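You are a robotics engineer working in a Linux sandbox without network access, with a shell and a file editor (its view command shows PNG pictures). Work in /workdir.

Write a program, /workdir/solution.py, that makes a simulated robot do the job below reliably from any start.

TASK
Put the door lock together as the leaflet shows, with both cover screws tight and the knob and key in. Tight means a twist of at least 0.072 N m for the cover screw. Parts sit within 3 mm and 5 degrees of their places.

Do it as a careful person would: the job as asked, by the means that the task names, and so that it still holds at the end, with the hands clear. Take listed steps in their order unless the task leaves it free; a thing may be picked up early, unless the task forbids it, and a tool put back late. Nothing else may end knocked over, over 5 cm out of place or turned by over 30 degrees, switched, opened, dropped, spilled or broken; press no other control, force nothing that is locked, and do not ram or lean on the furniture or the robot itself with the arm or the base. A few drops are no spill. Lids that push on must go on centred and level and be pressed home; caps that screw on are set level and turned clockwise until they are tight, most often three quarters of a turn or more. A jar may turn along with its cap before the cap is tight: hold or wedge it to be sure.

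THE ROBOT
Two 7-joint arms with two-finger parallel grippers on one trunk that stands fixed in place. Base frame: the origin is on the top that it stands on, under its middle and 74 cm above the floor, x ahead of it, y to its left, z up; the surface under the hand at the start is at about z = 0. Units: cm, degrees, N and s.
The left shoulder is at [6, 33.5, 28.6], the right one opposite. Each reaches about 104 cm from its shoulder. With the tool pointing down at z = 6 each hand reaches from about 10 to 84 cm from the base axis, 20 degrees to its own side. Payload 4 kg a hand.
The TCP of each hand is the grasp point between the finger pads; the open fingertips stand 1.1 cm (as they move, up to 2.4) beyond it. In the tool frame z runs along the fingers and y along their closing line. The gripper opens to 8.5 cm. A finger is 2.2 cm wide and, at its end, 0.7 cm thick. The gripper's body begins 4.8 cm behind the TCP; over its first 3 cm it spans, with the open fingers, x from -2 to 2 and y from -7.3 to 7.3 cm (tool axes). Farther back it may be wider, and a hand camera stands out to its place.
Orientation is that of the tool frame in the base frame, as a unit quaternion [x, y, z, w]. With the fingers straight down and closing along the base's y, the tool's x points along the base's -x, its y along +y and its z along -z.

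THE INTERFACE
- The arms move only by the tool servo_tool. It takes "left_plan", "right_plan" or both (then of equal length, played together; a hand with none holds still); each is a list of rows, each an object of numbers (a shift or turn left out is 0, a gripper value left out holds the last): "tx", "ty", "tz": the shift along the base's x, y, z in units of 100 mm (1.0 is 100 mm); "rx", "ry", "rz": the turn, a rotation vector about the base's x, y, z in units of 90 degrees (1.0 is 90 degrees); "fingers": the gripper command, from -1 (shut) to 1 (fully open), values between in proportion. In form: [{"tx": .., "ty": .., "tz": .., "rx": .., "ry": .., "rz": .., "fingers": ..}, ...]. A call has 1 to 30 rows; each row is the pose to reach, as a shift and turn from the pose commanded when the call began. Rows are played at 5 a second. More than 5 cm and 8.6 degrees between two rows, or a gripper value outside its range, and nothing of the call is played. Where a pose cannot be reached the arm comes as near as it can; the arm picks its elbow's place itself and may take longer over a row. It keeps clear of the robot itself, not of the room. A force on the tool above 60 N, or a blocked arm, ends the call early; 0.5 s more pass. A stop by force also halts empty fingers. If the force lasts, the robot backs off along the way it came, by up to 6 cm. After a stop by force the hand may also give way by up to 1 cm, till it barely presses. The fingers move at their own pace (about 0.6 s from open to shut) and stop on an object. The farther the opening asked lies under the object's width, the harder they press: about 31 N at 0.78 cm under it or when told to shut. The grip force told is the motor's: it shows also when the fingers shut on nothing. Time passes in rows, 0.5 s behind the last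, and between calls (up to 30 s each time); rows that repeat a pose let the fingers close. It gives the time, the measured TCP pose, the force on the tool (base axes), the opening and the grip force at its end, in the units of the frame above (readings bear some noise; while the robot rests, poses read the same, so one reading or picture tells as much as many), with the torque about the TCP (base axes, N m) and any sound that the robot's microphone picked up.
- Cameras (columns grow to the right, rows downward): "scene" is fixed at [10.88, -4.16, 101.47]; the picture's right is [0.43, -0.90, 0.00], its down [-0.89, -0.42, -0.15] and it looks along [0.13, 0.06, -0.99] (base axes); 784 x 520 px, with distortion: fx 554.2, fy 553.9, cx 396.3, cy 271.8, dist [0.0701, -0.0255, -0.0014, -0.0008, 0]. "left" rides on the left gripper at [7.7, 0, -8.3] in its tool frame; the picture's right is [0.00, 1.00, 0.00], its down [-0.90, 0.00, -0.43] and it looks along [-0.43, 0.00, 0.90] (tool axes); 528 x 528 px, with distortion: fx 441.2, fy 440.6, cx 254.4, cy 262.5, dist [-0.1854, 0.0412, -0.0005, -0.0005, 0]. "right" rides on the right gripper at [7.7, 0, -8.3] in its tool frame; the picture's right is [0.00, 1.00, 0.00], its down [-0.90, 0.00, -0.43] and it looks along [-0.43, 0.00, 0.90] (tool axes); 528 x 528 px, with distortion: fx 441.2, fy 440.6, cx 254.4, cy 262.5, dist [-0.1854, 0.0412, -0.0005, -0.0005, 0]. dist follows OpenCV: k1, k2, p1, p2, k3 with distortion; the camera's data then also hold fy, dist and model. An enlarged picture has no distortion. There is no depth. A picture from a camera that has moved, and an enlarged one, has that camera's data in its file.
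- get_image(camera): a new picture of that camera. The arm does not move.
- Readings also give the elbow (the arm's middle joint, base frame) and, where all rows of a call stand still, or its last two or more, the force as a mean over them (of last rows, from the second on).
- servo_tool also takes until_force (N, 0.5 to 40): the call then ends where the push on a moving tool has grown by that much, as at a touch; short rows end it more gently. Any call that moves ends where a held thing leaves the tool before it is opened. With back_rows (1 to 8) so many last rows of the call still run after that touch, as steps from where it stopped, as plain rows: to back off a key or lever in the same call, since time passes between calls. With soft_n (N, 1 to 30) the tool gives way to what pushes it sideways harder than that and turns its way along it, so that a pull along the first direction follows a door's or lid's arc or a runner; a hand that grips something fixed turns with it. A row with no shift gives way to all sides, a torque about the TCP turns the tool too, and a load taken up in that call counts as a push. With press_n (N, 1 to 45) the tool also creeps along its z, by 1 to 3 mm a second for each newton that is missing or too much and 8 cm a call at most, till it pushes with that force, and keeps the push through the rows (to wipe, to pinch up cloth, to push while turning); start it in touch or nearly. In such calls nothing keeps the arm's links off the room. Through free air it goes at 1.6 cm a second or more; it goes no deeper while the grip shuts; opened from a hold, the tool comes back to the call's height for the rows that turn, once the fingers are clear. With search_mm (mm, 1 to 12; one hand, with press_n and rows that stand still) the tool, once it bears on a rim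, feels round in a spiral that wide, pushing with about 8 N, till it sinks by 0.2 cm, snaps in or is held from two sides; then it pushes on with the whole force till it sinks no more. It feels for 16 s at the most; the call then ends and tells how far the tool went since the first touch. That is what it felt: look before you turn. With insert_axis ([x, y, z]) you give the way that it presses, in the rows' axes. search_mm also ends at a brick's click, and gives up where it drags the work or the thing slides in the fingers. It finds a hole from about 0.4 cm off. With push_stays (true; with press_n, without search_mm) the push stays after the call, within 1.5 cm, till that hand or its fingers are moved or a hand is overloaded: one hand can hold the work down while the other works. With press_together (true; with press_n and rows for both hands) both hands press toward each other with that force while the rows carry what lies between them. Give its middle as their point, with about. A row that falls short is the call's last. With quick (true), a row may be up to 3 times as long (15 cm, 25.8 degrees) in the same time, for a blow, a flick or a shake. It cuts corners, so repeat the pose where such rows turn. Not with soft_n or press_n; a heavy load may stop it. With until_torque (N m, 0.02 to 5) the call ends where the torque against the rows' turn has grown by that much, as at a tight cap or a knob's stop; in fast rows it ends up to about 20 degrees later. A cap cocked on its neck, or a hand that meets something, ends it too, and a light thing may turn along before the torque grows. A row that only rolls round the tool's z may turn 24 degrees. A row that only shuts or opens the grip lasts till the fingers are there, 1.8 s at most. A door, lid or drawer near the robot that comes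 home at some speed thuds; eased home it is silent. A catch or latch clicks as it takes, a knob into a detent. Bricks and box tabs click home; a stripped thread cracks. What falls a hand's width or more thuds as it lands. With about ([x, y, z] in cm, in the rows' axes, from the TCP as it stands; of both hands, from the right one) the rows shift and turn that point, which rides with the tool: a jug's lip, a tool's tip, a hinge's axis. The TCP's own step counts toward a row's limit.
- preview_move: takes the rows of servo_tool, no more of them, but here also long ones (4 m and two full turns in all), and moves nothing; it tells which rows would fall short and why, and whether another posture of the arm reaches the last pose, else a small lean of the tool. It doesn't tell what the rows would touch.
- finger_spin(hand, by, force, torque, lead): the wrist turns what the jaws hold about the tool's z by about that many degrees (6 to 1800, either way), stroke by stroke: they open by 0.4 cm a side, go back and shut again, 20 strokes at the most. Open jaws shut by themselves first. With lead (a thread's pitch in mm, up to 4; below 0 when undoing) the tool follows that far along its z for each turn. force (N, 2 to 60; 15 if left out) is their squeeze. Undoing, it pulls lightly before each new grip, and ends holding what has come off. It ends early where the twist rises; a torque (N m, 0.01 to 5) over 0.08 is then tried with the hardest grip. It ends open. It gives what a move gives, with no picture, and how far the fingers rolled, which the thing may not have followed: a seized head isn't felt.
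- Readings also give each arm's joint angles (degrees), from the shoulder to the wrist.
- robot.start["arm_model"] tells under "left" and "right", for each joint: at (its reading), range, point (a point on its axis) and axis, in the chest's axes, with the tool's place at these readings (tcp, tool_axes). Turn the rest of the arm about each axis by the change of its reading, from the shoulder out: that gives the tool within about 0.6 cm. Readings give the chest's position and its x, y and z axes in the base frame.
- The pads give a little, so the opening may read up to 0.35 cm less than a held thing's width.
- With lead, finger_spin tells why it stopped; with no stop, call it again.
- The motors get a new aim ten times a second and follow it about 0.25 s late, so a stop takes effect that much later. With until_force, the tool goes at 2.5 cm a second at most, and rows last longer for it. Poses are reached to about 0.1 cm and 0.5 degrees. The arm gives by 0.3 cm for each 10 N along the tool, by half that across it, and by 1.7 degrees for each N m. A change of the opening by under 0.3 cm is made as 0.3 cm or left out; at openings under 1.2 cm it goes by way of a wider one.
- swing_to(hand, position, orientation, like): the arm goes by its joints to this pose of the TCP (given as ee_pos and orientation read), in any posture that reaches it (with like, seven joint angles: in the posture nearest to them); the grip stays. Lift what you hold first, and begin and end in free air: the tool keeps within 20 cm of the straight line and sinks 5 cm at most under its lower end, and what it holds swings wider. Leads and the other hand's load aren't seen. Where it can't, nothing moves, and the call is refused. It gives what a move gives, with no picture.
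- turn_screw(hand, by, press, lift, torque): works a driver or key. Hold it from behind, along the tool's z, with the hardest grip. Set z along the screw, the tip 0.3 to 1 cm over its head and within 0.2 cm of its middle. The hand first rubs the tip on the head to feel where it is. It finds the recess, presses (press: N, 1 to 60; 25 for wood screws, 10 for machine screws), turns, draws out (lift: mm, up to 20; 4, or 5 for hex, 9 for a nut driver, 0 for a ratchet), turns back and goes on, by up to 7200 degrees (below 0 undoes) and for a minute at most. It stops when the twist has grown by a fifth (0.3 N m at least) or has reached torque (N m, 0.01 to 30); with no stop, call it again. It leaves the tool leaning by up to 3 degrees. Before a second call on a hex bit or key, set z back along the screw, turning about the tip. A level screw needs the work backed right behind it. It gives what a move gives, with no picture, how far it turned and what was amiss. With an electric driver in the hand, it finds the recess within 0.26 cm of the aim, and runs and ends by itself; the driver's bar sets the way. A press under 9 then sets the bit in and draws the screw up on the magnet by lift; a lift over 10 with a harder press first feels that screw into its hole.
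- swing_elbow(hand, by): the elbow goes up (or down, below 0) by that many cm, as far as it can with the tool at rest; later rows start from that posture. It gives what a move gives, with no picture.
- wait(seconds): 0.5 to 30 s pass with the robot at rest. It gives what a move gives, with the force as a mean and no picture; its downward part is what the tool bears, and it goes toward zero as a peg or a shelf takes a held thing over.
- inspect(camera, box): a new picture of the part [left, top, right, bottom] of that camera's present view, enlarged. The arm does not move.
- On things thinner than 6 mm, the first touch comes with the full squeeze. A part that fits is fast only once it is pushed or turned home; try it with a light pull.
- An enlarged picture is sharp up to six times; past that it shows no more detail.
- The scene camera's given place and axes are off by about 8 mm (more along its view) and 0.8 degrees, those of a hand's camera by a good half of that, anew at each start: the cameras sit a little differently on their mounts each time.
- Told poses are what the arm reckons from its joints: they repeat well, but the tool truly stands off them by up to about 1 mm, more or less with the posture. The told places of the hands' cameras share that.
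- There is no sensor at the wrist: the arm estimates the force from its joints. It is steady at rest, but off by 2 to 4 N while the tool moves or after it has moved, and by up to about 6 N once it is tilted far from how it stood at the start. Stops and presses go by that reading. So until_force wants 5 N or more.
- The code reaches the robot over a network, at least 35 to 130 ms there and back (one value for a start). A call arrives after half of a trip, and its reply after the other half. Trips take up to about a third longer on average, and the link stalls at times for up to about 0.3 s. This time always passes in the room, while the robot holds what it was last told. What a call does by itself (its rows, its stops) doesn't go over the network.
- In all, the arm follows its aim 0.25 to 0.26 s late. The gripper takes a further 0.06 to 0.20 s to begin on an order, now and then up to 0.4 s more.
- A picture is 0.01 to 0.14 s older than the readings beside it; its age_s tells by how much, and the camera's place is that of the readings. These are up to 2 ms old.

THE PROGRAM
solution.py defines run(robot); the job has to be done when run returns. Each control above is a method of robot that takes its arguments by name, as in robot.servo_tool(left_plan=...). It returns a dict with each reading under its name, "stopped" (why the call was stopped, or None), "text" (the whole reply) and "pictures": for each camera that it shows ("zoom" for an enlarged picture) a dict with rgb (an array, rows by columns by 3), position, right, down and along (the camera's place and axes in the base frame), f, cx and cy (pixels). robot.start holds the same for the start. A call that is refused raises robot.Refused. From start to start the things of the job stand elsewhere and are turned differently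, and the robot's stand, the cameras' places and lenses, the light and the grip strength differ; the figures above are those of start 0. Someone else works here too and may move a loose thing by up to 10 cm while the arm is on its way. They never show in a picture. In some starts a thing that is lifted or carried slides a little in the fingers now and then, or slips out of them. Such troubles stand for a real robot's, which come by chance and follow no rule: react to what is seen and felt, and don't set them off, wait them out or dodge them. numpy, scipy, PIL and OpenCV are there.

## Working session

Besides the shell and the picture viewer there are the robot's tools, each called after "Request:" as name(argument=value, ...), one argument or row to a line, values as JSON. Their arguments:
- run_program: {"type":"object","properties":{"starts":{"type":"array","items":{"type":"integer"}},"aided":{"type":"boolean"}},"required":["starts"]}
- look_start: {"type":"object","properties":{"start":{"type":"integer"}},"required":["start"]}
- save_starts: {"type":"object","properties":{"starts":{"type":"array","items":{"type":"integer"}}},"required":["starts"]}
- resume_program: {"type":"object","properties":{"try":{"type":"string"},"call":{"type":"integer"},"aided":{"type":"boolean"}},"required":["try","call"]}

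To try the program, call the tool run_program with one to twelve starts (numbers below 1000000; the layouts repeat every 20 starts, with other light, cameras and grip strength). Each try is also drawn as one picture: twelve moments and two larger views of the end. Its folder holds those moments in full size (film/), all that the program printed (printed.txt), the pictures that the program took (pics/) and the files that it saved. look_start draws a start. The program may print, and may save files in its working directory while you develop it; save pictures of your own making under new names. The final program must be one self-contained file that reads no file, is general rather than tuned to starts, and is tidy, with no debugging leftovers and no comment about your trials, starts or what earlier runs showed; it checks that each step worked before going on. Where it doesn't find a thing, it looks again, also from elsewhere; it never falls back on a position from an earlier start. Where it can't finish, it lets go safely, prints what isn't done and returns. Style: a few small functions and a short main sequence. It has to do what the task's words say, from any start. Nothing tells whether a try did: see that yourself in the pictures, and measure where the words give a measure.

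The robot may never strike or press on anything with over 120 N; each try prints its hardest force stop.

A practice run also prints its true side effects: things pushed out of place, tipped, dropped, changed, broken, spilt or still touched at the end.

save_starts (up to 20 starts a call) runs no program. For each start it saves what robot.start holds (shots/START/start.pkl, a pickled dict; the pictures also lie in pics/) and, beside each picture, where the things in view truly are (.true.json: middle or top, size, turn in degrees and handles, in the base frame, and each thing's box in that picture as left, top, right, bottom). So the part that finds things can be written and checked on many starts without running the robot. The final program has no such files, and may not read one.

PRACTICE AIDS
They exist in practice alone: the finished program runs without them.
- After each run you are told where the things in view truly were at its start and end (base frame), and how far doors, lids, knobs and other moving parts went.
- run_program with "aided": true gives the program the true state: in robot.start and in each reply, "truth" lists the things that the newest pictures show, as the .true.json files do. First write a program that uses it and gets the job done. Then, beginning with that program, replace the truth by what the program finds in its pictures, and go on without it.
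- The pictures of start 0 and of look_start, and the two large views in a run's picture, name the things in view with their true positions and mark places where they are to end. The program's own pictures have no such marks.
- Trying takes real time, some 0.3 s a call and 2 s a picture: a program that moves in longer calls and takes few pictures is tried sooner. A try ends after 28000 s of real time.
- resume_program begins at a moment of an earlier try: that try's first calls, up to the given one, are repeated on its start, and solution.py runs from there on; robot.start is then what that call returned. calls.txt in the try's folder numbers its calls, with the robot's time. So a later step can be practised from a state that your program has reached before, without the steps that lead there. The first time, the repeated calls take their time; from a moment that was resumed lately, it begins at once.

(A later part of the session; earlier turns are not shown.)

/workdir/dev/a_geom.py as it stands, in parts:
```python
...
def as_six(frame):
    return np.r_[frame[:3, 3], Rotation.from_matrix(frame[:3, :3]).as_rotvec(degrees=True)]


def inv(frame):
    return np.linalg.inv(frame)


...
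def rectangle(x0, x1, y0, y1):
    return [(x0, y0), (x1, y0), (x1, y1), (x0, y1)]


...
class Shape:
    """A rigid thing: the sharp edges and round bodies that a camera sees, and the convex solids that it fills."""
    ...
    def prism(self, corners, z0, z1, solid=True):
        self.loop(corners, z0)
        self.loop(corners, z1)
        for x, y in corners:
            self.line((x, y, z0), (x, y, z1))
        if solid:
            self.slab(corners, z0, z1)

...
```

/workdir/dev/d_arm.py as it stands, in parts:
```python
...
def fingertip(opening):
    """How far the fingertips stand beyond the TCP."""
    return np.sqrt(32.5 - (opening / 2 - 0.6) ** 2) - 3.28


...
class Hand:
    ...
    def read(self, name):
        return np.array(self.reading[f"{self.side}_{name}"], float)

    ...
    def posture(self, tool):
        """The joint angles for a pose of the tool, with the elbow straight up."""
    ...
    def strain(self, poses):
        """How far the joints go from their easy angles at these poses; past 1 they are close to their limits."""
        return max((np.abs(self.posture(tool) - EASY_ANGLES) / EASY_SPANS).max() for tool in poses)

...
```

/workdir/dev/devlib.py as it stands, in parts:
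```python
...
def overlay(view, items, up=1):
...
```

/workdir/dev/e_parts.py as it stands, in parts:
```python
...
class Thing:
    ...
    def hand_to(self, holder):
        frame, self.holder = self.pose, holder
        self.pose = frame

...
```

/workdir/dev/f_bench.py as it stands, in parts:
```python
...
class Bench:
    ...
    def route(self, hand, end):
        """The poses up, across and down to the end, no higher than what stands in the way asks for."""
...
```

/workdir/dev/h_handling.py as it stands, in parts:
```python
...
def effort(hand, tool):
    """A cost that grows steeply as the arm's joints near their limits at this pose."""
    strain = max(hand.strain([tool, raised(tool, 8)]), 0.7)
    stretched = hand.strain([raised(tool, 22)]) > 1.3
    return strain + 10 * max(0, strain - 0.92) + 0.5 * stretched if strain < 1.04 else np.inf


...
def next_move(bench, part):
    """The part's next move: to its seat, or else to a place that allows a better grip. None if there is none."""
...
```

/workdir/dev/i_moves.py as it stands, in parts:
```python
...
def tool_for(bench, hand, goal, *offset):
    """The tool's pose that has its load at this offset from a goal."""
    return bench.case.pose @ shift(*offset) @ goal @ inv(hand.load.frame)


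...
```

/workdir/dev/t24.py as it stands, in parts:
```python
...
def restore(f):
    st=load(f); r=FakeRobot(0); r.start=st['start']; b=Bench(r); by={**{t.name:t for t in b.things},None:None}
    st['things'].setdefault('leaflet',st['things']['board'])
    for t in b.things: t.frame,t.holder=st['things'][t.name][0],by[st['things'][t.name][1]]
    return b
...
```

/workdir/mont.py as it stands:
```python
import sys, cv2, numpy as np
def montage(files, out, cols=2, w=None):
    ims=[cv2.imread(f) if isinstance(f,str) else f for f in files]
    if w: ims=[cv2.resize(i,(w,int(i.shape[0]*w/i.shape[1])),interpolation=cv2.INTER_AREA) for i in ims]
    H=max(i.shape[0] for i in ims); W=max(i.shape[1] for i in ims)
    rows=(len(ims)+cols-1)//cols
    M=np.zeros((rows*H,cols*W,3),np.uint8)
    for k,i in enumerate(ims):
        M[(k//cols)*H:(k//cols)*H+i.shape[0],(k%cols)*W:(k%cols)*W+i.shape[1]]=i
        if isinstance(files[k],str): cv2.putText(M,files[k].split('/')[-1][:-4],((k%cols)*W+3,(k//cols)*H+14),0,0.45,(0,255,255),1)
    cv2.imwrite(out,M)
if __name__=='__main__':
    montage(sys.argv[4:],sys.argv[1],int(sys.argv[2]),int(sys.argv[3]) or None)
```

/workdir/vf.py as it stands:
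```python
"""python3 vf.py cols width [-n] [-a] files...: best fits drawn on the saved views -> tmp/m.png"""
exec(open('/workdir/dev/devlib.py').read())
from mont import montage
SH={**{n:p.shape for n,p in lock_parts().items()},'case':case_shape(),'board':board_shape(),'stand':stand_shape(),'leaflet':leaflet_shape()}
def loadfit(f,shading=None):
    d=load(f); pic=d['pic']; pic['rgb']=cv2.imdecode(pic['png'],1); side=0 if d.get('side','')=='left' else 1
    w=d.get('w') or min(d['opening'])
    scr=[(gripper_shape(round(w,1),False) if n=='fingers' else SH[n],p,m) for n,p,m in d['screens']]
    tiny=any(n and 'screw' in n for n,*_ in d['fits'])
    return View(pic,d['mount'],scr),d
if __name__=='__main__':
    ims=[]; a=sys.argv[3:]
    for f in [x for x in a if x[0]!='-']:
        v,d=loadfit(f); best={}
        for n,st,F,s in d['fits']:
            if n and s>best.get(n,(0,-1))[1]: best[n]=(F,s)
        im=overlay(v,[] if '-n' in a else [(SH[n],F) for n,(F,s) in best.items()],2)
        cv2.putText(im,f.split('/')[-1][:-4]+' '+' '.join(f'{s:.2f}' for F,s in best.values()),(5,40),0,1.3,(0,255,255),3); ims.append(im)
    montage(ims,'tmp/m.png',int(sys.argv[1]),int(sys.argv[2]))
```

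View /workdir/tmp/m.png

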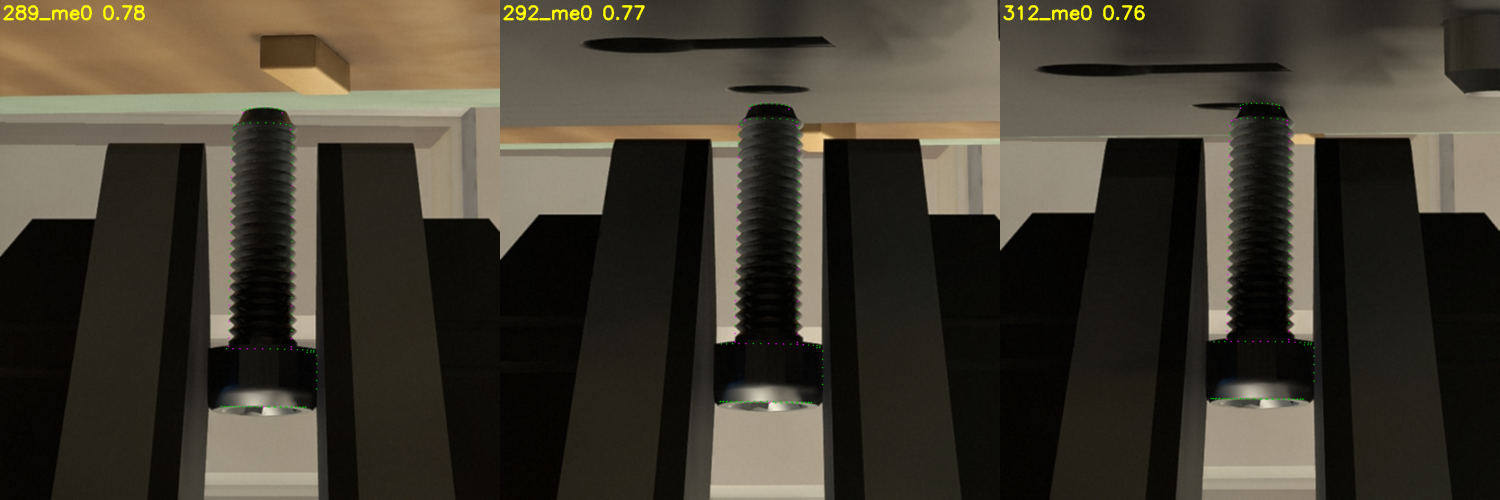

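```bash
cd /workdir && for r in runs/035_*; do echo "== $r"; awk '/===== cover/,/===== screw2/' $r/log.txt | grep "PLAN\|measure\|=====\|shut\|DROP\|pick F" | sed 's/measure/m/' | cut -c1-150 | awk '{ if ($2=="m") { n++; if (n>4) next } else n=0; print }'; done | grep -v "===== cover" | head -150
```

```text
== runs/035_start10
[301] PLAN screw 1 7.64 -25.63 0.16 | 116.6 4.8 -132.4 -> [-0. 23.] left hold 1 [-20.4 -30.    2.8   4.4]
[314] shut 0.96 24.9
[319] PLAN screw 1 0.00 22.96 0.19 | 0.0 82.7 0.2 -> [0.  4.5] right hold 0 [ 0.3 42.6  2.5  1.9]
[333] shut 0.92 25.1
[336] m 0.56 (20: 0.82) 0.31 hand 0.35 0.12 -0.04 | 3.1 -4.7 2.2  off 0.43 -0.16 2.96 | 1.3 -5.5 -38.0 w 0.92
[339] m 0.79 0.82 hand -0.02 0.02 0.02 | -0.5 1.4 -0.5  off 0.04 0.02 3.15 | 0.4 1.4 -40.6 w 0.89
[342] m 0.76 0.77 hand -0.03 -0.04 -0.01 | 0.5 0.4 0.3  off -0.07 0.05 1.51 | 0.1 0.4 -39.8 w 0.89
[354] m 0.78 0.78 hand -0.02 -0.02 0.01 | -0.3 0.8 -0.3  off 0.33 -0.23 0.76 | -0.1 0.5 -40.4 w 0.89
[364] ===== screw1 t 510.4
[364] PLAN screw 2 5.21 -20.62 0.16 | 12.3 82.0 -14.0 -> [11.7 22.3] left hold 0 [-16.5 -30.    1.8   4.1]
[377] shut 0.89 24.9
[382] PLAN screw 2 11.84 22.21 0.21 | -93.6 38.8 106.0 -> [-3.  -5.8] right hold 0 [135.2  49.9   2.5   1.6]
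[395] shut 0.89 24.5
[398] m 0.50 0.84 hand -0.08 0.10 -0.09 | 1.4 -0.2 0.9  off -0.04 -0.25 2.85 | 0.7 1.7 141.1 w 0.89
[401] m 0.84 0.84 hand 0.05 0.03 0.04 | 0.4 0.9 0.2  off -0.05 0.01 1.49 | -1.0 1.1 140.3 w 0.89
[405] m 0.86 0.86 hand -0.10 0.01 -0.03 | 0.1 1.2 0.0  off 0.14 -0.13 0.82 | -1.5 0.9 139.9 w 0.89
[409] ===== screw2 t 596.2
== runs/035_start11
[482] PLAN screw 1 0.83 10.80 0.16 | -48.1 72.3 54.6 -> [ 3. 14.] left hold 0 [67.2  0.   2.5  3.4]
[490] shut 0.88 37.2
[494] PLAN screw 1 3.07 13.98 0.22 | 119.1 -0.1 -134.5 -> [0.  4.5] right hold 0 [-179.8   43.1    2.5    1.9]
[507] shut 0.92 37.7
[511] m 0.38 (20: 0.56) 0.32 hand 0.38 -0.09 0.20 | -1.3 -1.3 -1.1  off -0.00 -0.62 2.99 | -2.1 -0.4 -80.5 w 0.88
[514] m 0.43 (20: 0.54) 0.53 hand -0.01 0.00 0.00 | -0.0 0.1 -0.0  off 0.03 0.07 3.06 | 0.2 0.2 -80.2 w 0.88
[517] m 0.51 (20: 0.61) 0.58 hand 0.05 -0.01 0.02 | 0.1 -1.3 0.0  off 0.05 -0.01 1.71 | -0.7 -1.0 -80.1 w 0.88
[537] m 0.49 (20: 0.60) 0.50 hand 0.01 0.00 -0.00 | -0.0 -0.2 -0.0  off -0.13 -0.07 1.71 | -0.3 0.1 -79.8 w 0.88
== runs/035_start12
[269] PLAN screw 1 8.69 13.72 0.16 | 56.9 68.0 -64.6 -> [11.7 22.3] right hold 0 [-79.9 -10.    2.5   3.5]
[277] shut 0.87 33.1
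[282] PLAN screw 1 11.80 22.35 0.16 | -93.5 38.7 106.3 -> [0.  4.5] right hold 0 [135.   49.7   2.5   1.7]
[292] shut 0.91 33.2
[296] m 0.69 (20: 0.87) 0.53 hand -0.07 0.09 0.09 | 3.8 -1.8 2.4  off 0.06 -0.02 2.79 | 1.8 -4.4 -77.9 w 0.87
[299] m 0.83 0.83 hand -0.00 -0.02 -0.03 | -0.1 -0.4 -0.0  off -0.03 0.04 3.05 | -0.6 0.2 -80.0 w 0.87
[302] m 0.90 0.89 hand 0.01 0.04 0.03 | -0.1 0.5 -0.1  off 0.02 -0.08 1.57 | 0.1 -0.1 -80.1 w 0.87
[306] m 0.84 0.84 hand -0.04 -0.03 -0.01 | 0.0 0.2 0.0  off -0.02 0.11 0.74 | 0.4 0.1 -79.9 w 0.87
[310] ===== screw1 t 465.2
[310] PLAN screw 2 15.61 27.74 1.16 | -51.7 70.7 58.7 -> [-3.  -5.8] left hold 0 [72.4 42.7  2.5  1.9]
[318] pick False w [2.53, 1.41]
[346] PLAN screw 2 17.07 -18.26 0.18 | -90.4 42.0 102.7 -> [11.7 22.3] right hold 1 [465.2  20.    2.8   4. ]
[355] shut 0.97 32.8
[360] PLAN screw 2 11.71 22.25 0.19 | -93.6 38.8 106.0 -> [-3.  -5.8] right hold 0 [135.   49.9   2.5   1.6]
[368] shut 0.91 32.5
[371] m 0.42 (20: 0.53) 0.40 hand 0.01 -0.03 0.02 | -0.5 0.5 -0.3  off 0.08 0.11 2.84 | -0.7 -0.4 140.0 w 0.91
[374] m 0.43 (20: 0.92) 0.31 hand -0.03 0.23 0.02 | 4.3 -1.6 2.9  off -0.18 -0.19 1.76 | 3.9 4.6 142.7 w 0.91
[378] m 0.87 0.91 hand 0.07 0.03 0.02 | -0.4 -1.3 -0.1  off -0.03 0.04 0.69 | 1.4 -1.0 139.9 w 0.91
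[382] ===== screw2 t 588.6
== runs/035_start4
[278] PLAN screw 1 6.49 -25.22 0.16 | 53.0 70.0 -60.2 -> [-0. 23.] left hold 2 [ -4.1 -30.    3.8   5.4]
[288] shut 2.27 19.6
[307] PLAN screw 1 4.79 -6.78 16.03 | 115.3 5.4 -133.7 -> [0.  4.5] left hold 0 [-175.    48.6    2.5    1.5]
[312] pick False w [2.53, 2.3]
[320] PLAN screw 1 11.37 -4.01 0.17 | 99.7 31.2 -113.3 -> NONE
[324] PLAN screw 1 11.42 -4.12 0.17 | 99.0 32.0 -112.5 -> NONE
[329] PLAN screw 1 11.38 -4.01 0.17 | 99.6 31.3 -113.1 -> NONE
[342] PLAN screw 1 11.47 -4.00 0.17 | 99.9 31.0 -113.5 -> NONE
[346] PLAN screw 1 11.43 -4.18 0.17 | 101.1 29.4 -114.9 -> NONE
[351] PLAN screw 1 11.25 -3.85 0.17 | 97.5 33.9 -110.8 -> NONE
[357] PLAN screw 1 11.36 -3.98 0.17 | 98.9 32.2 -112.4 -> NONE
[362] PLAN screw 1 11.40 -4.07 0.17 | 98.6 32.6 -112.0 -> NONE
[368] PLAN screw 1 11.45 -4.12 0.17 | 100.7 29.8 -114.4 -> NONE
== runs/035_start5
[273] PLAN screw 1 6.03 -23.14 0.16 | -110.7 15.2 125.8 -> [0.  4.5] left hold 0 [164.5  42.7   2.5   1.6]
[283] shut 0.88 35.4
[286] m 0.24 (20: 0.77) 0.45 hand 0.38 -0.10 0.08 | 0.2 10.2 0.2  off 0.22 0.37 3.28 | -6.9 8.8 80.0 w 0.88
[289] m 0.67 (20: 0.78) 0.41 hand 0.00 -0.05 0.02 | -0.1 0.3 -0.1  off -0.02 -0.09 3.07 | -0.2 0.1 79.8 w 0.88
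[292] m 0.68 (20: 0.77) 0.40 hand -0.00 0.05 0.03 | 0.0 0.1 0.0  off 0.01 0.06 1.51 | -0.2 0.2 79.7 w 0.88
[312] m 0.69 (20: 0.76) 0.53 hand -0.02 0.01 0.02 | -0.0 0.2 -0.0  off -0.23 0.25 1.36 | -0.1 -0.1 80.1 w 0.88
== runs/035_start6
[262] PLAN screw 1 16.34 16.96 0.16 | 53.7 69.6 -61.1 -> [ 2.7 13.3] right hold 0 [-75.1   0.    2.5   3.3]
[270] pick False w [3.01, 2.69]
[278] PLAN screw 1 17.46 6.99 0.17 | 55.1 68.9 -62.6 -> [ 2.7 13.3] left hold 2 [212.9   0.    2.8   4.5]
[287] shut 2.27 40.3
[292] PLAN screw 1 2.73 13.22 0.20 | -93.9 38.9 105.8 -> [0.  4.5] right hold 0 [135.2  43.2   2.5   1.8]
[303] shut 0.88 42.5
[307] m 0.56 0.79 hand 0.01 -0.09 -0.02 | -0.6 -1.0 -0.5  off -0.18 -0.13 2.91 | -1.3 -0.7 -80.0 w 0.88
[310] m 0.79 0.80 hand 0.02 -0.01 0.04 | -0.2 0.0 -0.2  off 0.03 -0.01 1.56 | -0.4 0.3 -80.0 w 0.88
[320] m 0.79 0.78 hand -0.05 0.02 -0.03 | -0.0 -0.2 -0.0  off -0.14 0.18 0.71 | -0.3 -0.1 -79.8 w 0.88
[324] ===== screw1 t 530.5
[324] PLAN screw 2 15.72 17.20 0.16 | -76.7 54.7 87.1 -> [ 2.7 13.3] left hold 0 [108.5   0.    2.5   3.2]
[332] pick False w [2.48, 1.36]
[356] PLAN screw 2 13.68 -16.99 0.18 | -28.3 79.1 32.2 -> [ 2.7 13.3] right hold 1 [243.9   0.    2.8   3.6]
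[365] shut 0.96 42.8
[369] PLAN screw 2 2.76 13.30 0.17 | -93.4 38.7 105.8 -> [-3.  -5.8] right hold 0 [134.3  42.8   2.5   1.7]
[379] shut 0.88 42.7
[383] m 0.77 0.76 hand 0.08 0.04 0.03 | 1.2 -0.9 1.0  off -0.00 -0.10 2.94 | 0.1 -1.7 -99.0 w 0.88
[386] m 0.85 0.85 hand -0.04 0.04 0.00 | 0.7 -0.6 0.6  off -0.01 -0.02 1.57 | 0.0 -1.1 -99.3 w 0.88
[390] m 0.75 0.80 hand -0.06 -0.01 -0.04 | 0.6 -0.4 0.5  off 0.02 0.07 0.81 | -0.2 -1.2 -99.6 w 0.88
[394] ===== screw2 t 659.7
== runs/035_start7
[250] PLAN screw 1 12.92 9.27 0.16 | 86.1 46.4 -97.8 -> [ 2.7 13.3] left hold 2 [147.    0.    2.8   4.5]
[255] pick False w [2.75, 2.67]
[262] PLAN screw 1 13.18 9.08 0.17 | 81.6 50.5 -92.7 -> [ 2.7 13.3] right hold 1 [-91.1   0.    1.8   4.6]
[273] shut 0.93 39.7
[278] PLAN screw 1 2.68 13.35 0.16 | -93.1 38.5 106.2 -> [0.  4.5] right hold 0 [135.1  42.4   2.5   1.7]
[285] pick False w [2.75, 2.55]
[293] PLAN screw 1 -2.43 19.29 0.17 | -94.0 38.1 106.7 -> [11.7 22.3] right hold 0 [136.2   0.    2.5   3.4]
[304] shut 0.87 39.9
[308] PLAN screw 1 11.74 22.28 0.15 | -93.4 38.5 106.3 -> [0.  4.5] right hold 0 [135.3  42.6   2.5   1.7]
[316] shut 0.87 39.6
[320] m 0.39 (20: 0.55) 0.45 hand -0.04 -0.10 0.22 | -1.6 8.0 -1.3  off -0.07 -0.05 2.96 | 3.9 7.5 -80.8 w 0.87
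[323] m 0.40 (20: 0.47) 0.32 hand -0.00 -0.00 0.00 | 0.0 -0.0 -0.0  off -0.03 -0.05 3.05 | 0.1 0.2 -80.1 w 0.87
[326] m 0.41 (20: 0.61) 0.47 hand 0.40 0.00 -0.30 | -0.9 -1.0 -1.0  off 0.04 -0.26 1.28 | -1.1 -0.5 -81.3 w 0.87
[346] m 0.55 (20: 0.59) 0.47 hand -0.04 -0.02 -0.02 | 0.1 0.4 0.2  off -0.04 -0.02 1.26 | 0.2 0.4 -79.9 w 0.87
[375] ===== screw1 t 622.0
[375] PLAN screw 2 4.37 16.64 1.18 | -27.6 79.4 31.4 -> [-3.  -5.8] left hold 0 [37.6 42.7  2.5  2.5]
[383] pick False w [2.49, 1.39]
[404] PLAN screw 2 14.69 -0.79 0.16 | -35.4 77.2 40.2 -> [ 2.7 13.3] left hold 1 [73.6  0.   1.8  4.6]
[415] shut 0.93 39.5
[419] PLAN screw 2 2.77 13.30 0.15 | -93.2 38.6 106.2 -> [-3.  -5.8] right hold 0 [135.3  42.5   2.5   1.7]
[432] shut 0.87 39.9
[436] m 0.45 (20: 0.63) 0.33 hand 0.02 -0.03 0.03 | -0.3 -0.1 -0.3  off -0.09 -0.02 3.02 | -0.3 0.2 -100.6 w 0.87
[439] m 0.52 (20: 0.59) 0.46 hand -0.03 -0.03 -0.00 | -0.5 0.1 -0.4  off 0.02 0.01 1.56 | -0.6 0.7 -100.5 w 0.87
[445] m 0.55 (20: 0.66) 0.55 hand 0.00 -0.03 0.02 | -1.2 0.6 -0.9  off -0.12 -0.00 0.85 | -0.1 1.6 -100.7 w 0.87
[449] ===== screw2 t 777.8
== runs/035_start8
[239] PLAN screw 1 9.18 -8.52 0.16 | 63.0 64.4 -71.6 -> [-7. 23.] right hold 0 [91.7  0.   2.5  3.4]
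[252] shut 0.88 26.4
[257] PLAN screw 1 -7.07 22.99 0.18 | -0.3 82.8 -0.1 -> [0.  4.5] right hold 0 [-0.1 49.9  2.5  1.7]
[267] shut 0.88 26.9
[270] m 0.85 0.86 hand 0.01 -0.02 0.05 | 0.7 0.4 0.5  off -0.06 -0.09 3.05 | 1.0 0.2 -39.3 w 0.88
[273] m 0.86 0.86 hand -0.05 0.02 -0.01 | 0.2 -0.1 0.1  off 0.05 0.05 1.56 | 0.1 -0.3 -39.7 w 0.88
[283] m 0.89 0.89 hand 0.03 -0.01 0.03 | -0.3 -0.2 -0.2  off -0.13 0.09 0.76 | 0.0 -0.4 -40.5 w 0.88
[287] ===== screw1 t 436.0
[287] PLAN screw 2 12.39 34.50 1.35 | 51.0 71.0 -58.0 -> [-3.  -5.8] right hold 0 [-72.   49.7   2.5   1.6]
[292] pick False w [2.99, 2.48]
[322] PLAN screw 2 4.28 -23.21 0.16 | 110.7 15.3 -125.6 -> [-7. 23.] left hold 0 [ 15.3 -20.    2.5   3.8]
[334] shut 0.88 27.2
[339] PLAN screw 2 -7.01 22.95 0.22 | -0.2 82.8 -0.2 -> [-3.  -5.8] right hold 0 [ 0.4 49.8  2.5  1.6]
[352] shut 0.92 26.5
[355] m 0.52 (20: 0.92) 0.38 hand 0.05 -0.21 0.09 | -5.9 -2.0 -3.8  off -0.27 -0.15 2.92 | -6.7 1.1 -63.7 w 0.92
[358] m 0.92 0.92 hand -0.03 -0.03 -0.04 | 0.2 -0.4 0.1  off -0.04 -0.01 3.16 | -0.0 -0.4 -60.0 w 0.92
[361] m 0.90 0.90 hand 0.01 0.02 0.05 | -0.0 0.4 0.0  off -0.02 0.03 1.67 | 0.3 0.5 -60.0 w 0.92
[365] m 0.91 0.91 hand -0.05 -0.02 -0.02 | -0.1 0.0 -0.0  off 0.00 0.03 0.72 | 0.2 0.0 -60.0 w 0.92
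[369] ===== screw2 t 566.0
```

```bash
cd /workdir && cat dev/devlib.py | head -40; cat > dev/t30.py <<'E'
exec(open('/workdir/vf.py').read().split("if __name__")[0])
import sys
for f in sys.argv[1:]:
    v,d=loadfit(f); C=d['case']
    n,st,F,s=max(d['fits'],key=lambda x:x[3])
    print(f, 'cam',(inv(C)@v.camera)[:3,3].round(2),'along',(inv(C)@v.camera)[:3,2].round(2),'screw',(inv(C)@F)[:3,3].round(2), v.size, v.focal)
E
python3 dev/t30.py runs/035_start5/fits/{289,292,312}_me*.pkl
```

```text
import pickle, sys; sys.path.append("/workdir")
for f in ['a_geom','b_vision','c_shapes','dims']: exec(compile(open(f'/workdir/dev/{f}.py').read(),f,'exec'))
def load(f): return pickle.load(open(f,'rb'))
def overlay(view, items, up=1):
    im=cv2.cvtColor(view.rgb,cv2.COLOR_RGB2BGR)
    if up!=1: im=cv2.resize(im,None,fx=up,fy=up,interpolation=cv2.INTER_CUBIC)
    for shape,frame in items:
        p,at,n,_=view.edges(shape,frame)
        off,w=view.nearest_edges(at,n,max(1.5,0.03*view.scale(frame[:3,3])))
        ok=(w>0.2)&(np.abs(off)<max(0.04*view.scale(frame[:3,3]),1.0))
        for a,o in zip(at,ok):
            cv2.circle(im,tuple(np.round(((a+.5)*up-.5)*16).astype(int)),14,(0,200,0) if o else (255,0,255),-1,cv2.LINE_AA,4)
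    return im
class Fixed(Shape):
    counts=None; rec=None
    def __init__(s,sp,h=1.0): super().__init__(sp); s.k=0; s.fast=Fixed.counts is not None
    def count(s,l):
        if Fixed.counts is None: n=super().count(l); Fixed.rec.append(n); return n
        s.k+=1; return Fixed.counts[s.k-1]
    def solid(s,c):
        if not s.fast: super().solid(c)
def fit_dims(build, d, free, groups, mounts, fit_mount, reaches, doubt=(1,1,0.05,0.05,0.05,5), vd=0.03, dd=0.2):
    """groups: list of [views(list of (view,mountkey,stopkey)), frame]"""
    d=dict(d); d0=dict(d)
    stops=sorted({s for g in groups for _,_,s in g[0]}); mk=sorted(mounts)
    nd,ng=len(free),len(groups)
    sig=np.r_[[dd]*nd, np.tile(doubt,ng), np.tile([.5,.5,.5,.5,.5,.5] if fit_mount else [1e-5]*6,len(mk)), np.tile([vd]*3+[vd*2]*3,len(stops))]
    x=np.zeros(len(sig))
    def place(x,gi,v,m,s):
        o=nd+6*ng; a=o+6*mk.index(m); b=o+6*len(mk)+6*stops.index(s)
        return inv(v.told@mounts[m]@motion(x[a:a+6])@motion(x[b:b+6]))@groups[gi][1]@motion(x[nd+6*gi:nd+6*gi+6])
    for reach in reaches:
        d={**d0,**{k:d0[k]+x[i] for i,k in enumerate(free)}}
        Fixed.counts=None; Fixed.rec=[]; sh=build(d,Fixed); Fixed.counts=Fixed.rec
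        alt=[build({**d,k:d[k]+1e-3},Fixed) for k in free]
        A=np.diag(sig**-2.0); b=-x/sig**2; res=[]
        for gi,g in enumerate(groups):
            for v,m,s in g[0]:
                P=place(x,gi,v,m,s); v.mount=inv(v.told)@groups[gi][1]@motion(x[nd+6*gi:nd+6*gi+6])@inv(P)
                pts,at,nr,keep=v.edges(sh,v.camera@P)
runs/035_start5/fits/289_me0.pkl cam [-2.69 -9.03  5.61] along [ 0.18  0.95 -0.24] screw [-0.03  4.36  4.29] [528 528] [1836.2 1836.2]
runs/035_start5/fits/292_me0.pkl cam [-2.69 -8.91  4.03] along [ 0.18  0.95 -0.24] screw [-0.01  4.49  2.72] [528 528] [1833.3 1833.3]
runs/035_start5/fits/312_me0.pkl cam [-2.83 -8.8   3.76] along [ 0.17  0.96 -0.23] screw [-0.26  4.64  2.57] [528 528] [1819. 1819.]
```

```bash
cd /workdir && ls runs/035_start11/fits | grep me0 | tail -18 | tr '\n' ' '; python3 vf.py 4 400 runs/035_start11/fits/{511,517,537}_me0.pkl runs/035_start7/fits/{320,326,346,436,445}_me0.pkl; python3 dev/t30.py runs/035_start11/fits/{511,517,537}_me0.pkl runs/035_start7/fits/{320,326,346,436,445}_me0.pkl;  awk '/===== cover/,0' runs/035_start11/log.txt | grep -v STOP | sed -n '14,50p' | cut -c1-150
```

```text
478_me0.pkl 511_me0.pkl 514_me0.pkl 517_me0.pkl 537_me0.pkl 541_me0.pkl 544_me0.pkl 547_me0.pkl 567_me0.pkl 571_me0.pkl 574_me0.pkl 594_me0.pkl 598_me0.pkl 601_me0.pkl 621_me0.pkl 625_me0.pkl 628_me0.pkl 648_me0.pkl runs/035_start11/fits/511_me0.pkl cam [-2.31 17.19  8.31] along [ 0.16 -0.89 -0.42] screw [-0.    3.88  4.19] [528 528] [1803.7 1803.7]
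runs/035_start11/fits/517_me0.pkl cam [-2.48 17.69  7.36] along [ 0.17 -0.88 -0.44] screw [-0.01  4.89  2.98] [528 528] [1824.7 1824.7]
runs/035_start11/fits/537_me0.pkl cam [-2.7  17.54  7.66] along [ 0.17 -0.87 -0.46] screw [-0.27  5.2   2.87] [528 528] [1823.3 1823.3]
runs/035_start7/fits/320_me0.pkl cam [-1.98 17.56  8.17] along [ 0.17 -0.9  -0.41] screw [-0.07  4.45  4.16] [528 528] [1819. 1819.]
runs/035_start7/fits/326_me0.pkl cam [-2.29 18.1   4.97] along [ 0.2  -0.94 -0.28] screw [0.04 4.24 2.48] [528 528] [1826.1 1826.1]
runs/035_start7/fits/346_me0.pkl cam [-2.65 18.21  5.24] along [ 0.22 -0.93 -0.3 ] screw [-0.08  4.7   2.47] [528 528] [1898.5 1898.5]
runs/035_start7/fits/436_me0.pkl cam [-0.37  7.24  8.35] along [-0.15 -0.9  -0.41] screw [-3.09 -5.68  4.59] [528 528] [1813.4 1813.4]
runs/035_start7/fits/445_me0.pkl cam [-0.7   7.28  6.24] along [-0.13 -0.9  -0.42] screw [-3.17 -5.97  1.96] [528 528] [1798.1 1798.1]
[507] pick True w [2.48, 0.92]
[509] travel r [33.7  5.   8.4] err 0.32 0.5 [ 51  66 -38  63  46 102   9] drift 38
[510]  reg 0.86 0.87 -0.02 0.06 -0.01 | -0.0 0.0 -0.2
[511] measure 0.38 (20: 0.56) 0.32 hand 0.38 -0.09 0.20 | -1.3 -1.3 -1.1  off -0.00 -0.62 2.99 | -2.1 -0.4 -80.5 w 0.88
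[513]  reg 0.90 0.90 0.02 0.01 0.01 | -0.0 0.0 0.0
[514] measure 0.43 (20: 0.54) 0.53 hand -0.01 0.00 0.00 | -0.0 0.1 -0.0  off 0.03 0.07 3.06 | 0.2 0.2 -80.2 w 0.88
[516]  reg 0.86 0.86 -0.01 -0.01 0.02 | 0.0 0.0 -0.1
[517] measure 0.51 (20: 0.61) 0.58 hand 0.05 -0.01 0.02 | 0.1 -1.3 0.0  off 0.05 -0.01 1.71 | -0.7 -1.0 -80.1 w 0.88
[519] creep 0.95 False left [0.02 0.02 0.95] F [-0.6 -0.5  1. ]
[520] creep -0.30 True left [-0.05 -0.06 -0.03] F [-0.8 -0.9  0.3]
[521] creep 1.27 False left [-0.04  0.01  1.02] F [-0.4 -0.4  1.6]
[522] creep -0.30 True left [0.02 0.01 0.03] F [-0.6 -0.8  0. ]
[523] creep 1.35 False left [-0.04  0.04  1.  ] F [-1.1 -1.3  1.3]
[524] creep -0.30 True left [ 0.04 -0.06  0.01] F [-0.4 -1.7  0.1]
[525] creep 1.31 False left [-0.   -0.06  1.01] F [-0.5 -1.4  1.1]
[526] creep -0.30 True left [ 0.05 -0.03  0.02] F [-0.3 -1.3  0.1]
[527] creep 1.33 False left [0.03 0.04 1.01] F [-0.4 -1.4  1.7]
[528] creep -0.30 True left [-0.02 -0.09  0.01] F [ 0.6 -1.9  1.1]
[529] creep 1.32 False left [-0.02  0.06  1.02] F [-0.1 -1.5  2.4]
[530] creep -0.30 True left [ 0.05 -0.06  0.01] F [-1.  -2.3  1.3]
[531] creep 1.33 False left [-0.04 -0.01  0.98] F [-0.9 -2.   2.4]
[532] creep -0.30 True left [-0.06 -0.08  0.  ] F [-0.9 -1.6  0.4]
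[533] creep 1.28 False left [-0.    0.01  1.  ] F [-0.8 -1.2  1.8]
[534] creep -0.30 True left [-0.01  0.04  0.06] F [-0.2 -1.5  0.2]
[535] creep 1.36 False left [-0.04  0.03  1.01] F [-0.3 -1.6  1.1]
[536]  reg 0.84 0.84 -0.01 0.02 -0.00 | -0.0 0.0 0.0
[537] measure 0.49 (20: 0.60) 0.50 hand 0.01 0.00 -0.00 | -0.0 -0.2 -0.0  off -0.13 -0.07 1.71 | -0.3 0.1 -79.8 w 0.88
[540]  reg 0.87 0.86 0.01 0.00 0.01 | -0.0 0.0 0.0
[541] measure 0.40 (20: 0.58) 0.54 hand -0.59 -0.00 -0.11 | 0.4 13.5 0.9  off -0.14 0.53 2.77 | 9.8 11.0 -78.8 w 0.88
[543]  reg 0.84 0.84 -0.00 -0.03 -0.00 | 0.0 0.0 0.0
[544] measure 0.44 (20: 0.63) 0.46 hand 0.47 -0.02 0.26 | -0.1 -2.9 -0.2  off 0.13 -0.44 3.34 | -1.8 -2.3 -80.2 w 0.88
[546]  reg 0.80 0.80 0.03 -0.01 -0.02 | -0.0 -0.0 0.1
[547] measure 0.42 (20: 0.53) 0.45 hand 0.03 0.01 -0.01 | 0.0 -1.0 0.0  off -0.00 -0.07 1.80 | -0.8 -1.0 -80.3 w 0.88
[549] creep 1.02 False left [0.06 0.13 0.93] F [-0.3 -0.2  0.1]
[550] creep -0.30 True left [-0.07 -0.04  0.05] F [-1.3 -0.3 -0.9]
[551] creep 1.33 False left [ 0.   -0.03  0.92] F [-0.9 -1.8  0.8]
[552] creep -0.30 True left [-0.   -0.03 -0.02] F [-0.3 -2.1  0.4]
```

View /workdir/tmp/m.png

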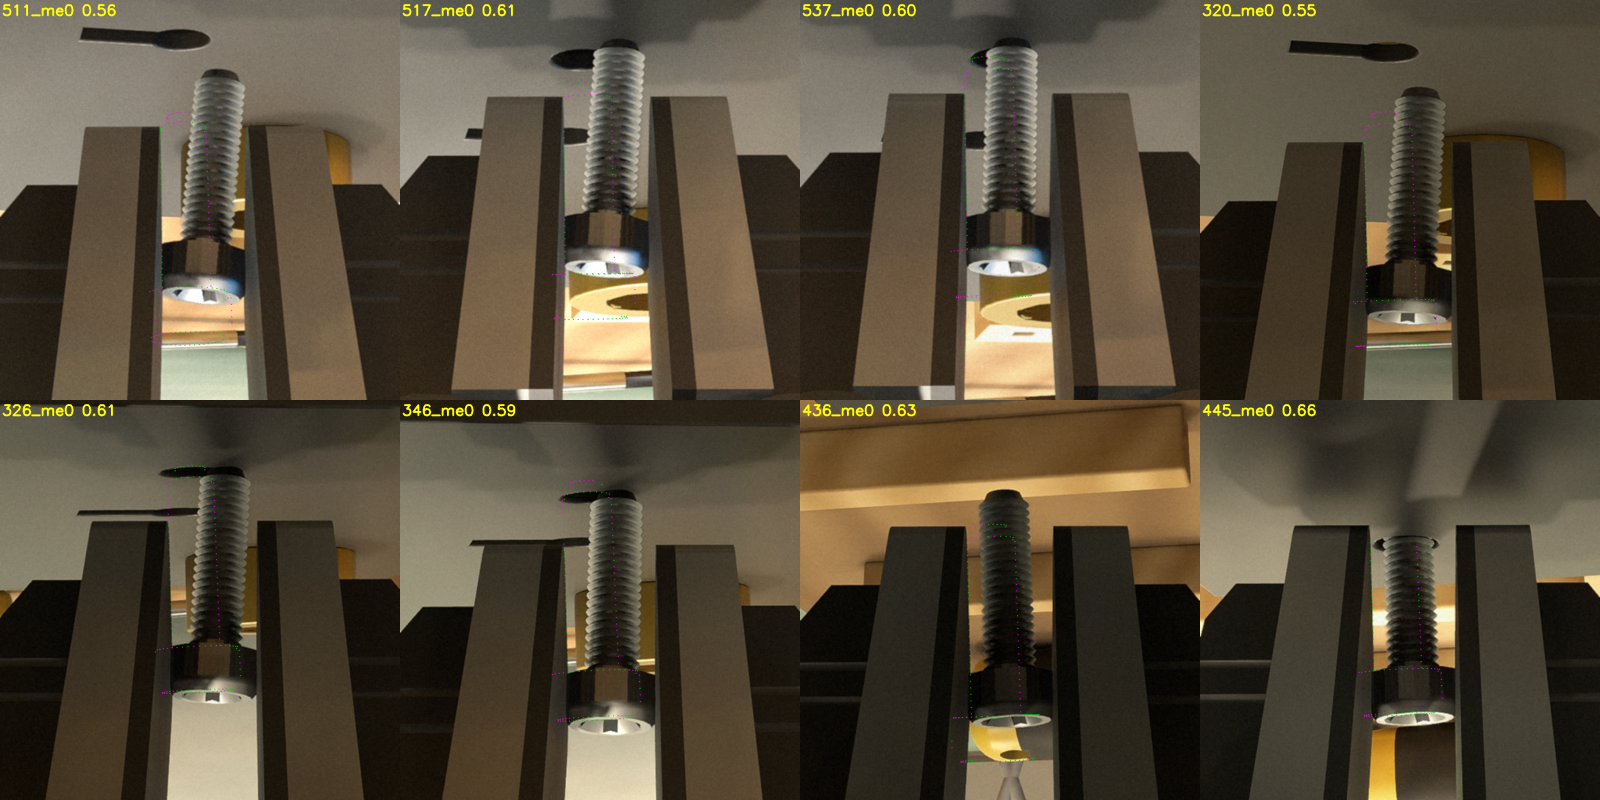

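```bash
cd /workdir && grep -n "examine screw\|shut\|^\[43[0-9]\|^\[50[0-9]" runs/035_start7/log.txt | sed -n '/\[42[5-9]/,/\[436/p' | cut -c1-150;  grep "^\[50[0-9]" runs/035_start11/log.txt | cut -c1-150; cat > dev/t31.py <<'E'
exec(open('/workdir/vf.py').read().split("if __name__")[0])
exec(open('/workdir/dev/d_arm.py').read())
import sys
ims=[]
for f in sys.argv[1:]:
    v,d=loadfit(f); C=d['case']
    n,st,F,s=max(d['fits'],key=lambda x:x[3])
    tool=[p for n_,p,m in d['screens'] if n_=='fingers'][0]
    w=d['w']; sh=Shape(0.05); tip=fingertip(w)
    for side in (-1,1): sh.prism(rectangle(-1.1,1.1,side*w/2,side*(w/2+.7)),tip-3.75,tip)
    v.screens=[]
    im=overlay(v,[(SH[n],F),(sh,tool)],2)
    print(f,'mount',as_six(d['mount']).round(2),'screw in tool',(inv(tool)@F)[:3,3].round(2),'first',(inv(tool)@d['fits'][0][1])[:3,3].round(2))
    ims.append(im)
montage(ims,'tmp/m.png',3,530)
E
ls runs/035_start7/fits | grep -A3 "^42[6-9]"| head; ls runs/035_start11/fits | grep "^50"
```

```text
249:[427] examine screw 2 r 0.60 2.51 13.78 0.15 | -102.0 27.8 116.2 0.72
250:[429] examine screw 2 r 0.57 0.57 2.42 13.66 0.15 | -102.3 27.5 116.5 0.72
251:[431]   STOP servo_tool stopped in row 9 (right hand): the force on the tool changed by as much as was asked; the 
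252:[431] creep 2.03 False left [0.02 0.02 0.3 ] F [0.2 0.9 2. ]
253:[432] shut 0.87 39.9
254:[432] pick True w [2.55, 0.87]
255:[435]  reg 0.91 0.91 0.02 -0.02 0.00 | -0.0 0.0 0.0
256:[436] measure 0.45 (20: 0.63) 0.33 hand 0.02 -0.03 0.03 | -0.3 -0.1 -0.3  off -0.09 -0.02 3.02 | -0.3 0.2 -100.6 w 0.87
[502] examine screw 1 r 0.72 2.86 13.95 0.22 | 119.1 -0.0 -134.5 0.79
[504] examine screw 1 r 0.67 2.77 13.96 0.22 | -119.2 0.8 134.6 0.77
[506] creep 1.91 True left [-0.02  0.07  0.24] F [ 1.7 -0.1  4.6]
[507] shut 0.92 37.7
[507] pick True w [2.48, 0.92]
[509] travel r [33.7  5.   8.4] err 0.32 0.5 [ 51  66 -38  63  46 102   9] drift 38
427_ex0.pkl
429_ex0.pkl
435_rg0.pkl
436_me0.pkl
438_rg0.pkl
502_ex0.pkl
504_ex0.pkl
```

```bash
cd /workdir && python3 dev/t31.py runs/035_start7/fits/{429_ex0,436_me0}.pkl runs/035_start11/fits/{504_ex0,511_me0}.pkl runs/035_start8/fits/{270_me0,358_me0}.pkl
```

```text
runs/035_start7/fits/429_ex0.pkl mount [ 0.26 -0.4   0.13 -0.27  0.27  0.17] screw in tool [-0.59  0.13  4.82] first [-0.59  0.13  4.83]
runs/035_start7/fits/436_me0.pkl mount [ 0.26 -0.4   0.13 -0.27  0.27  0.17] screw in tool [ 0.27 -0.07  3.26] first [ 0.43 -0.01  3.63]
runs/035_start11/fits/504_ex0.pkl mount [-0.11 -0.23  0.15  0.14 -0.25  0.24] screw in tool [-0.77 -0.03  4.82] first [-0.77 -0.03  4.82]
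runs/035_start11/fits/511_me0.pkl mount [-0.11 -0.23  0.15  0.14 -0.25  0.24] screw in tool [ 0.08 -0.08  3.69] first [0.5 0.  3.6]
runs/035_start8/fits/270_me0.pkl mount [-0.58 -0.   -0.84 -0.3  -0.16  0.05] screw in tool [ 0.23 -0.01  3.71] first [0.27 0.01 3.74]
runs/035_start8/fits/358_me0.pkl mount [-0.58 -0.   -0.84 -0.3  -0.16  0.05] screw in tool [ 0.31 -0.24  3.78] first [ 0.27 -0.21  3.76]
```

View /workdir/tmp/m.png

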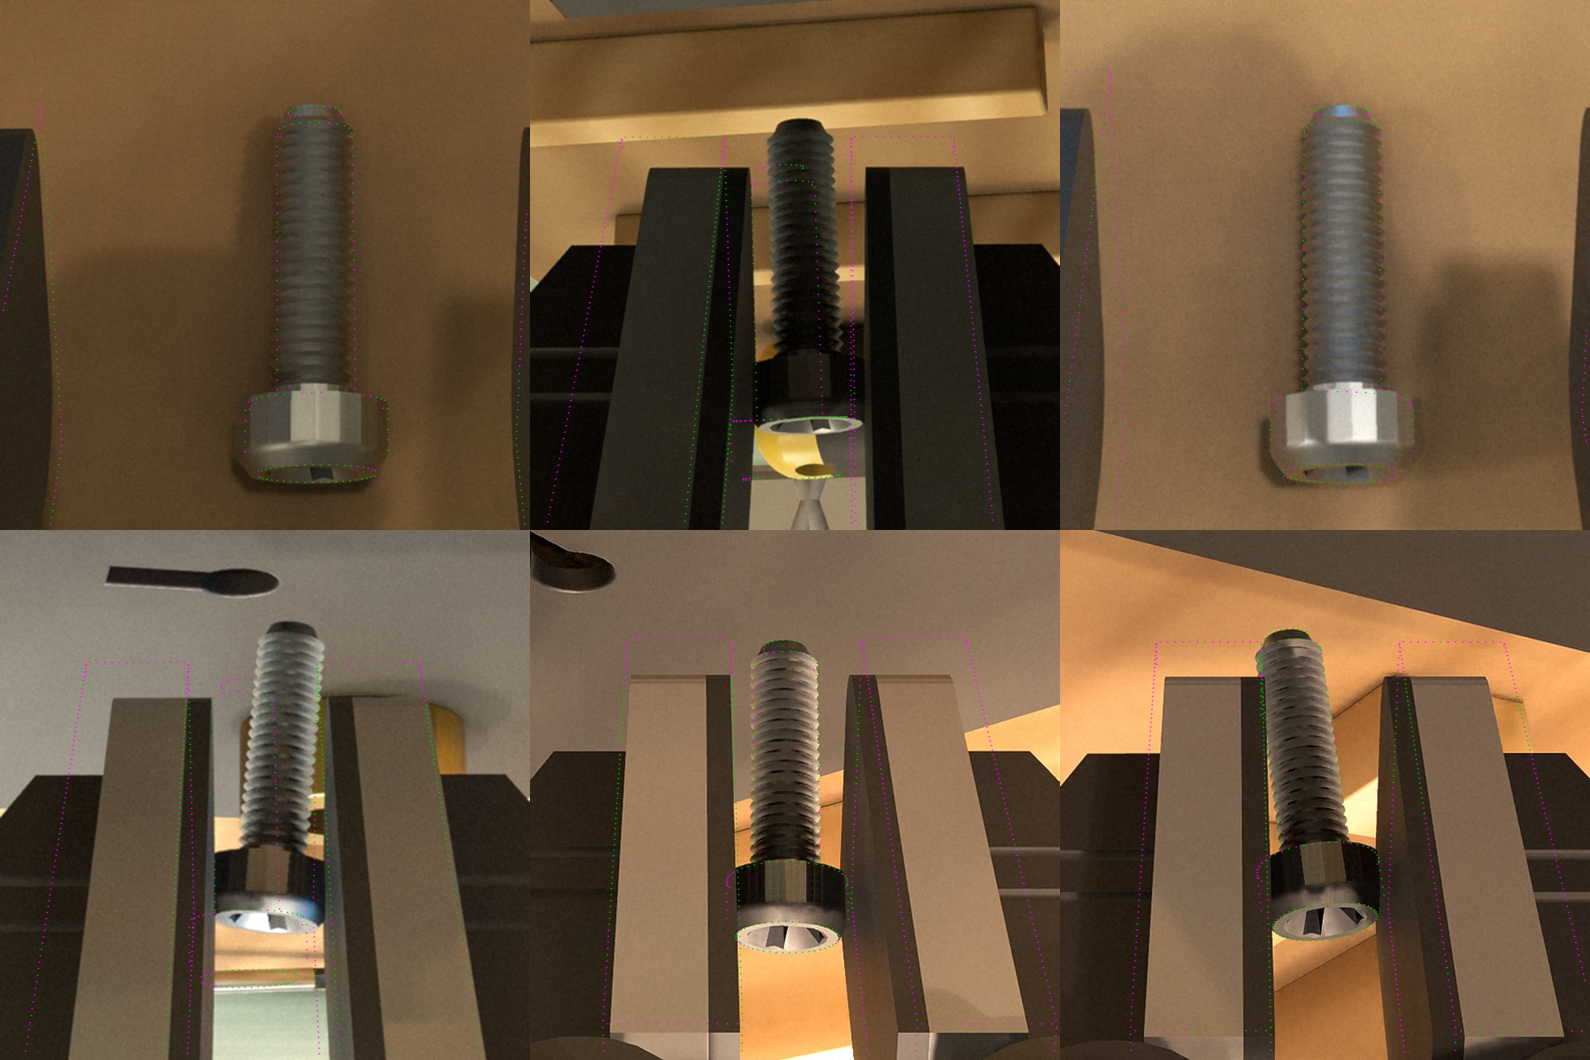

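```bash
cd /workdir && cat dev/t24.py | head -40; sed -n '286,294p' runs/035_start4/calls.txt | cut -c1-400
```

```text
exec(open('/workdir/dev/t10.py').read().split("if __name__")[0])
def restore(f):
    st=load(f); r=FakeRobot(0); r.start=st['start']; b=Bench(r); by={**{t.name:t for t in b.things},None:None}
    st['things'].setdefault('leaflet',st['things']['board'])
    for t in b.things: t.frame,t.holder=st['things'][t.name][0],by[st['things'][t.name][1]]
    return b
def show(b,n,tag=''):
    p=b.parts[n]; t=time.time(); m=next_move(b,p)
    print(tag,n,(inv(b.case.pose)@p.pose)[:2,3].round(1),m and (m.goal[:2,3].round(1),m.hand.side,[id(x) for x in p.holds].index(id(m.hold)),np.round([m.yaw,m.lean,m.opening,m.cost],1)),round(time.time()-t,1))
if __name__=='__main__':
    b=restore('runs/030_start2/state_cover.pkl'); show(b,'screw 1'); show(b,'screw 2')
    b=restore('runs/030_start5/state_screw1.pkl'); show(b,'screw 2')
    b=restore('runs/030_start7/state_follower.pkl'); show(b,'latch')
    b=restore('runs/030_start4/state_findingtheparts.pkl'); show(b,'dead bolt'); b.parts['dead bolt'].frame=pose((-16.58,6.75,-1.05),125); show(b,'dead bolt')
    for n in list(b.parts)[1:]: show(b,n); b.parts[n].frame=b.parts[n].seat
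286 393.5 s servo_tool
287 397.1 s servo_tool
288 401.8 s servo_tool
289 402.7 s servo_tool
290 404.1 s servo_tool
291 405.7 s servo_tool
292 406.9 s servo_tool
293 408.3 s servo_tool
294 409.7 s servo_tool
```

```bash
cd /workdir && cat > dev/t32.py <<'E'
exec(open('/workdir/dev/t24.py').read().rsplit("if __name__",1)[0])
b=restore('runs/035_start4/state_cover.pkl'); p=b.parts['screw 1']; m=next_move(b,p); h=m.hand
T=m.tool(p.pose); print(h.side,h.posture(T).round(), effort(h,T))
def setpose(h,T):
    h.reading=dict(h.reading); h.reading[h.side+'_ee_pos']=T[:3,3]; h.reading[h.side+'_orientation']=Rotation.from_matrix(T[:3,:3]).as_quat(); h.reading[h.side+'_grip_width']=2.27
setpose(h,T); h.load=p; h.hold=m.hold; p.hand_to(h)
E=tool_for(b,h,m.goal,0,0,1.5); R=b.route(h,E)
for t in R[::3]: print(t[:3,3].round(1), h.posture(t).round().astype(int), round(h.strain([t]),2))
E
python3 dev/t32.py
```

```text
left [79. 77.  0. 27. 31. 70. 97.] 1.8460945987382793
[ 35.6 -37.7   6.7] [79 75  0 26 30 73 98] 0.89
[ 35.6 -37.7  15.3] [ 79  72   0  16  29  84 104] 1.05
[ 35.6 -37.7  23.9] [ 79  73   0   0  29  97 112] 1.31
[ 36.2 -34.9  23.9] [ 76  54   0  41  27  70 117] 0.75
[ 37.  -30.8  23.9] [ 70  41   0  67  20  47 140] 0.9
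[ 37.5 -26.7  23.9] [  62   34    0   79    0   36 -179] 1.16
[ 37.8 -22.7  23.9] [  53   32    0   83  -23   41 -134] 0.86
[ 37.9 -18.7  23.9] [  46   34    0   80  -32   55 -103] 0.66
[ 37.7 -14.7  23.9] [ 41  38   0  73 -32  71 -81] 0.52
[ 37.3 -10.9  23.9] [ 39  42   0  65 -28  85 -63] 0.49
[36.7 -7.1 23.9] [ 40  45   0  59 -22  97 -46] 0.71
[35.9 -3.4 23.9] [ 42  46   0  57 -14 103 -28] 0.84
[34.8  0.2 23.9] [ 46  44   0  62  -5 104  -9] 0.85
[33.6  3.6 23.9] [ 50  39   0  71   4 100   8] 0.77
[32.2  7.  23.9] [55 32  0 83 12 92 23] 0.62
[30.6 10.2 23.9] [61 24  0 97 20 82 35] 0.43
[30.  11.3 21.2] [ 63  23   0 105  22  75  37] 0.42
[30.  11.3 13.3] [ 63  31   0 110  24  63  31] 0.5
[30.  11.3  5.4] [ 63  41   0 113  28  51  24] 0.54
```

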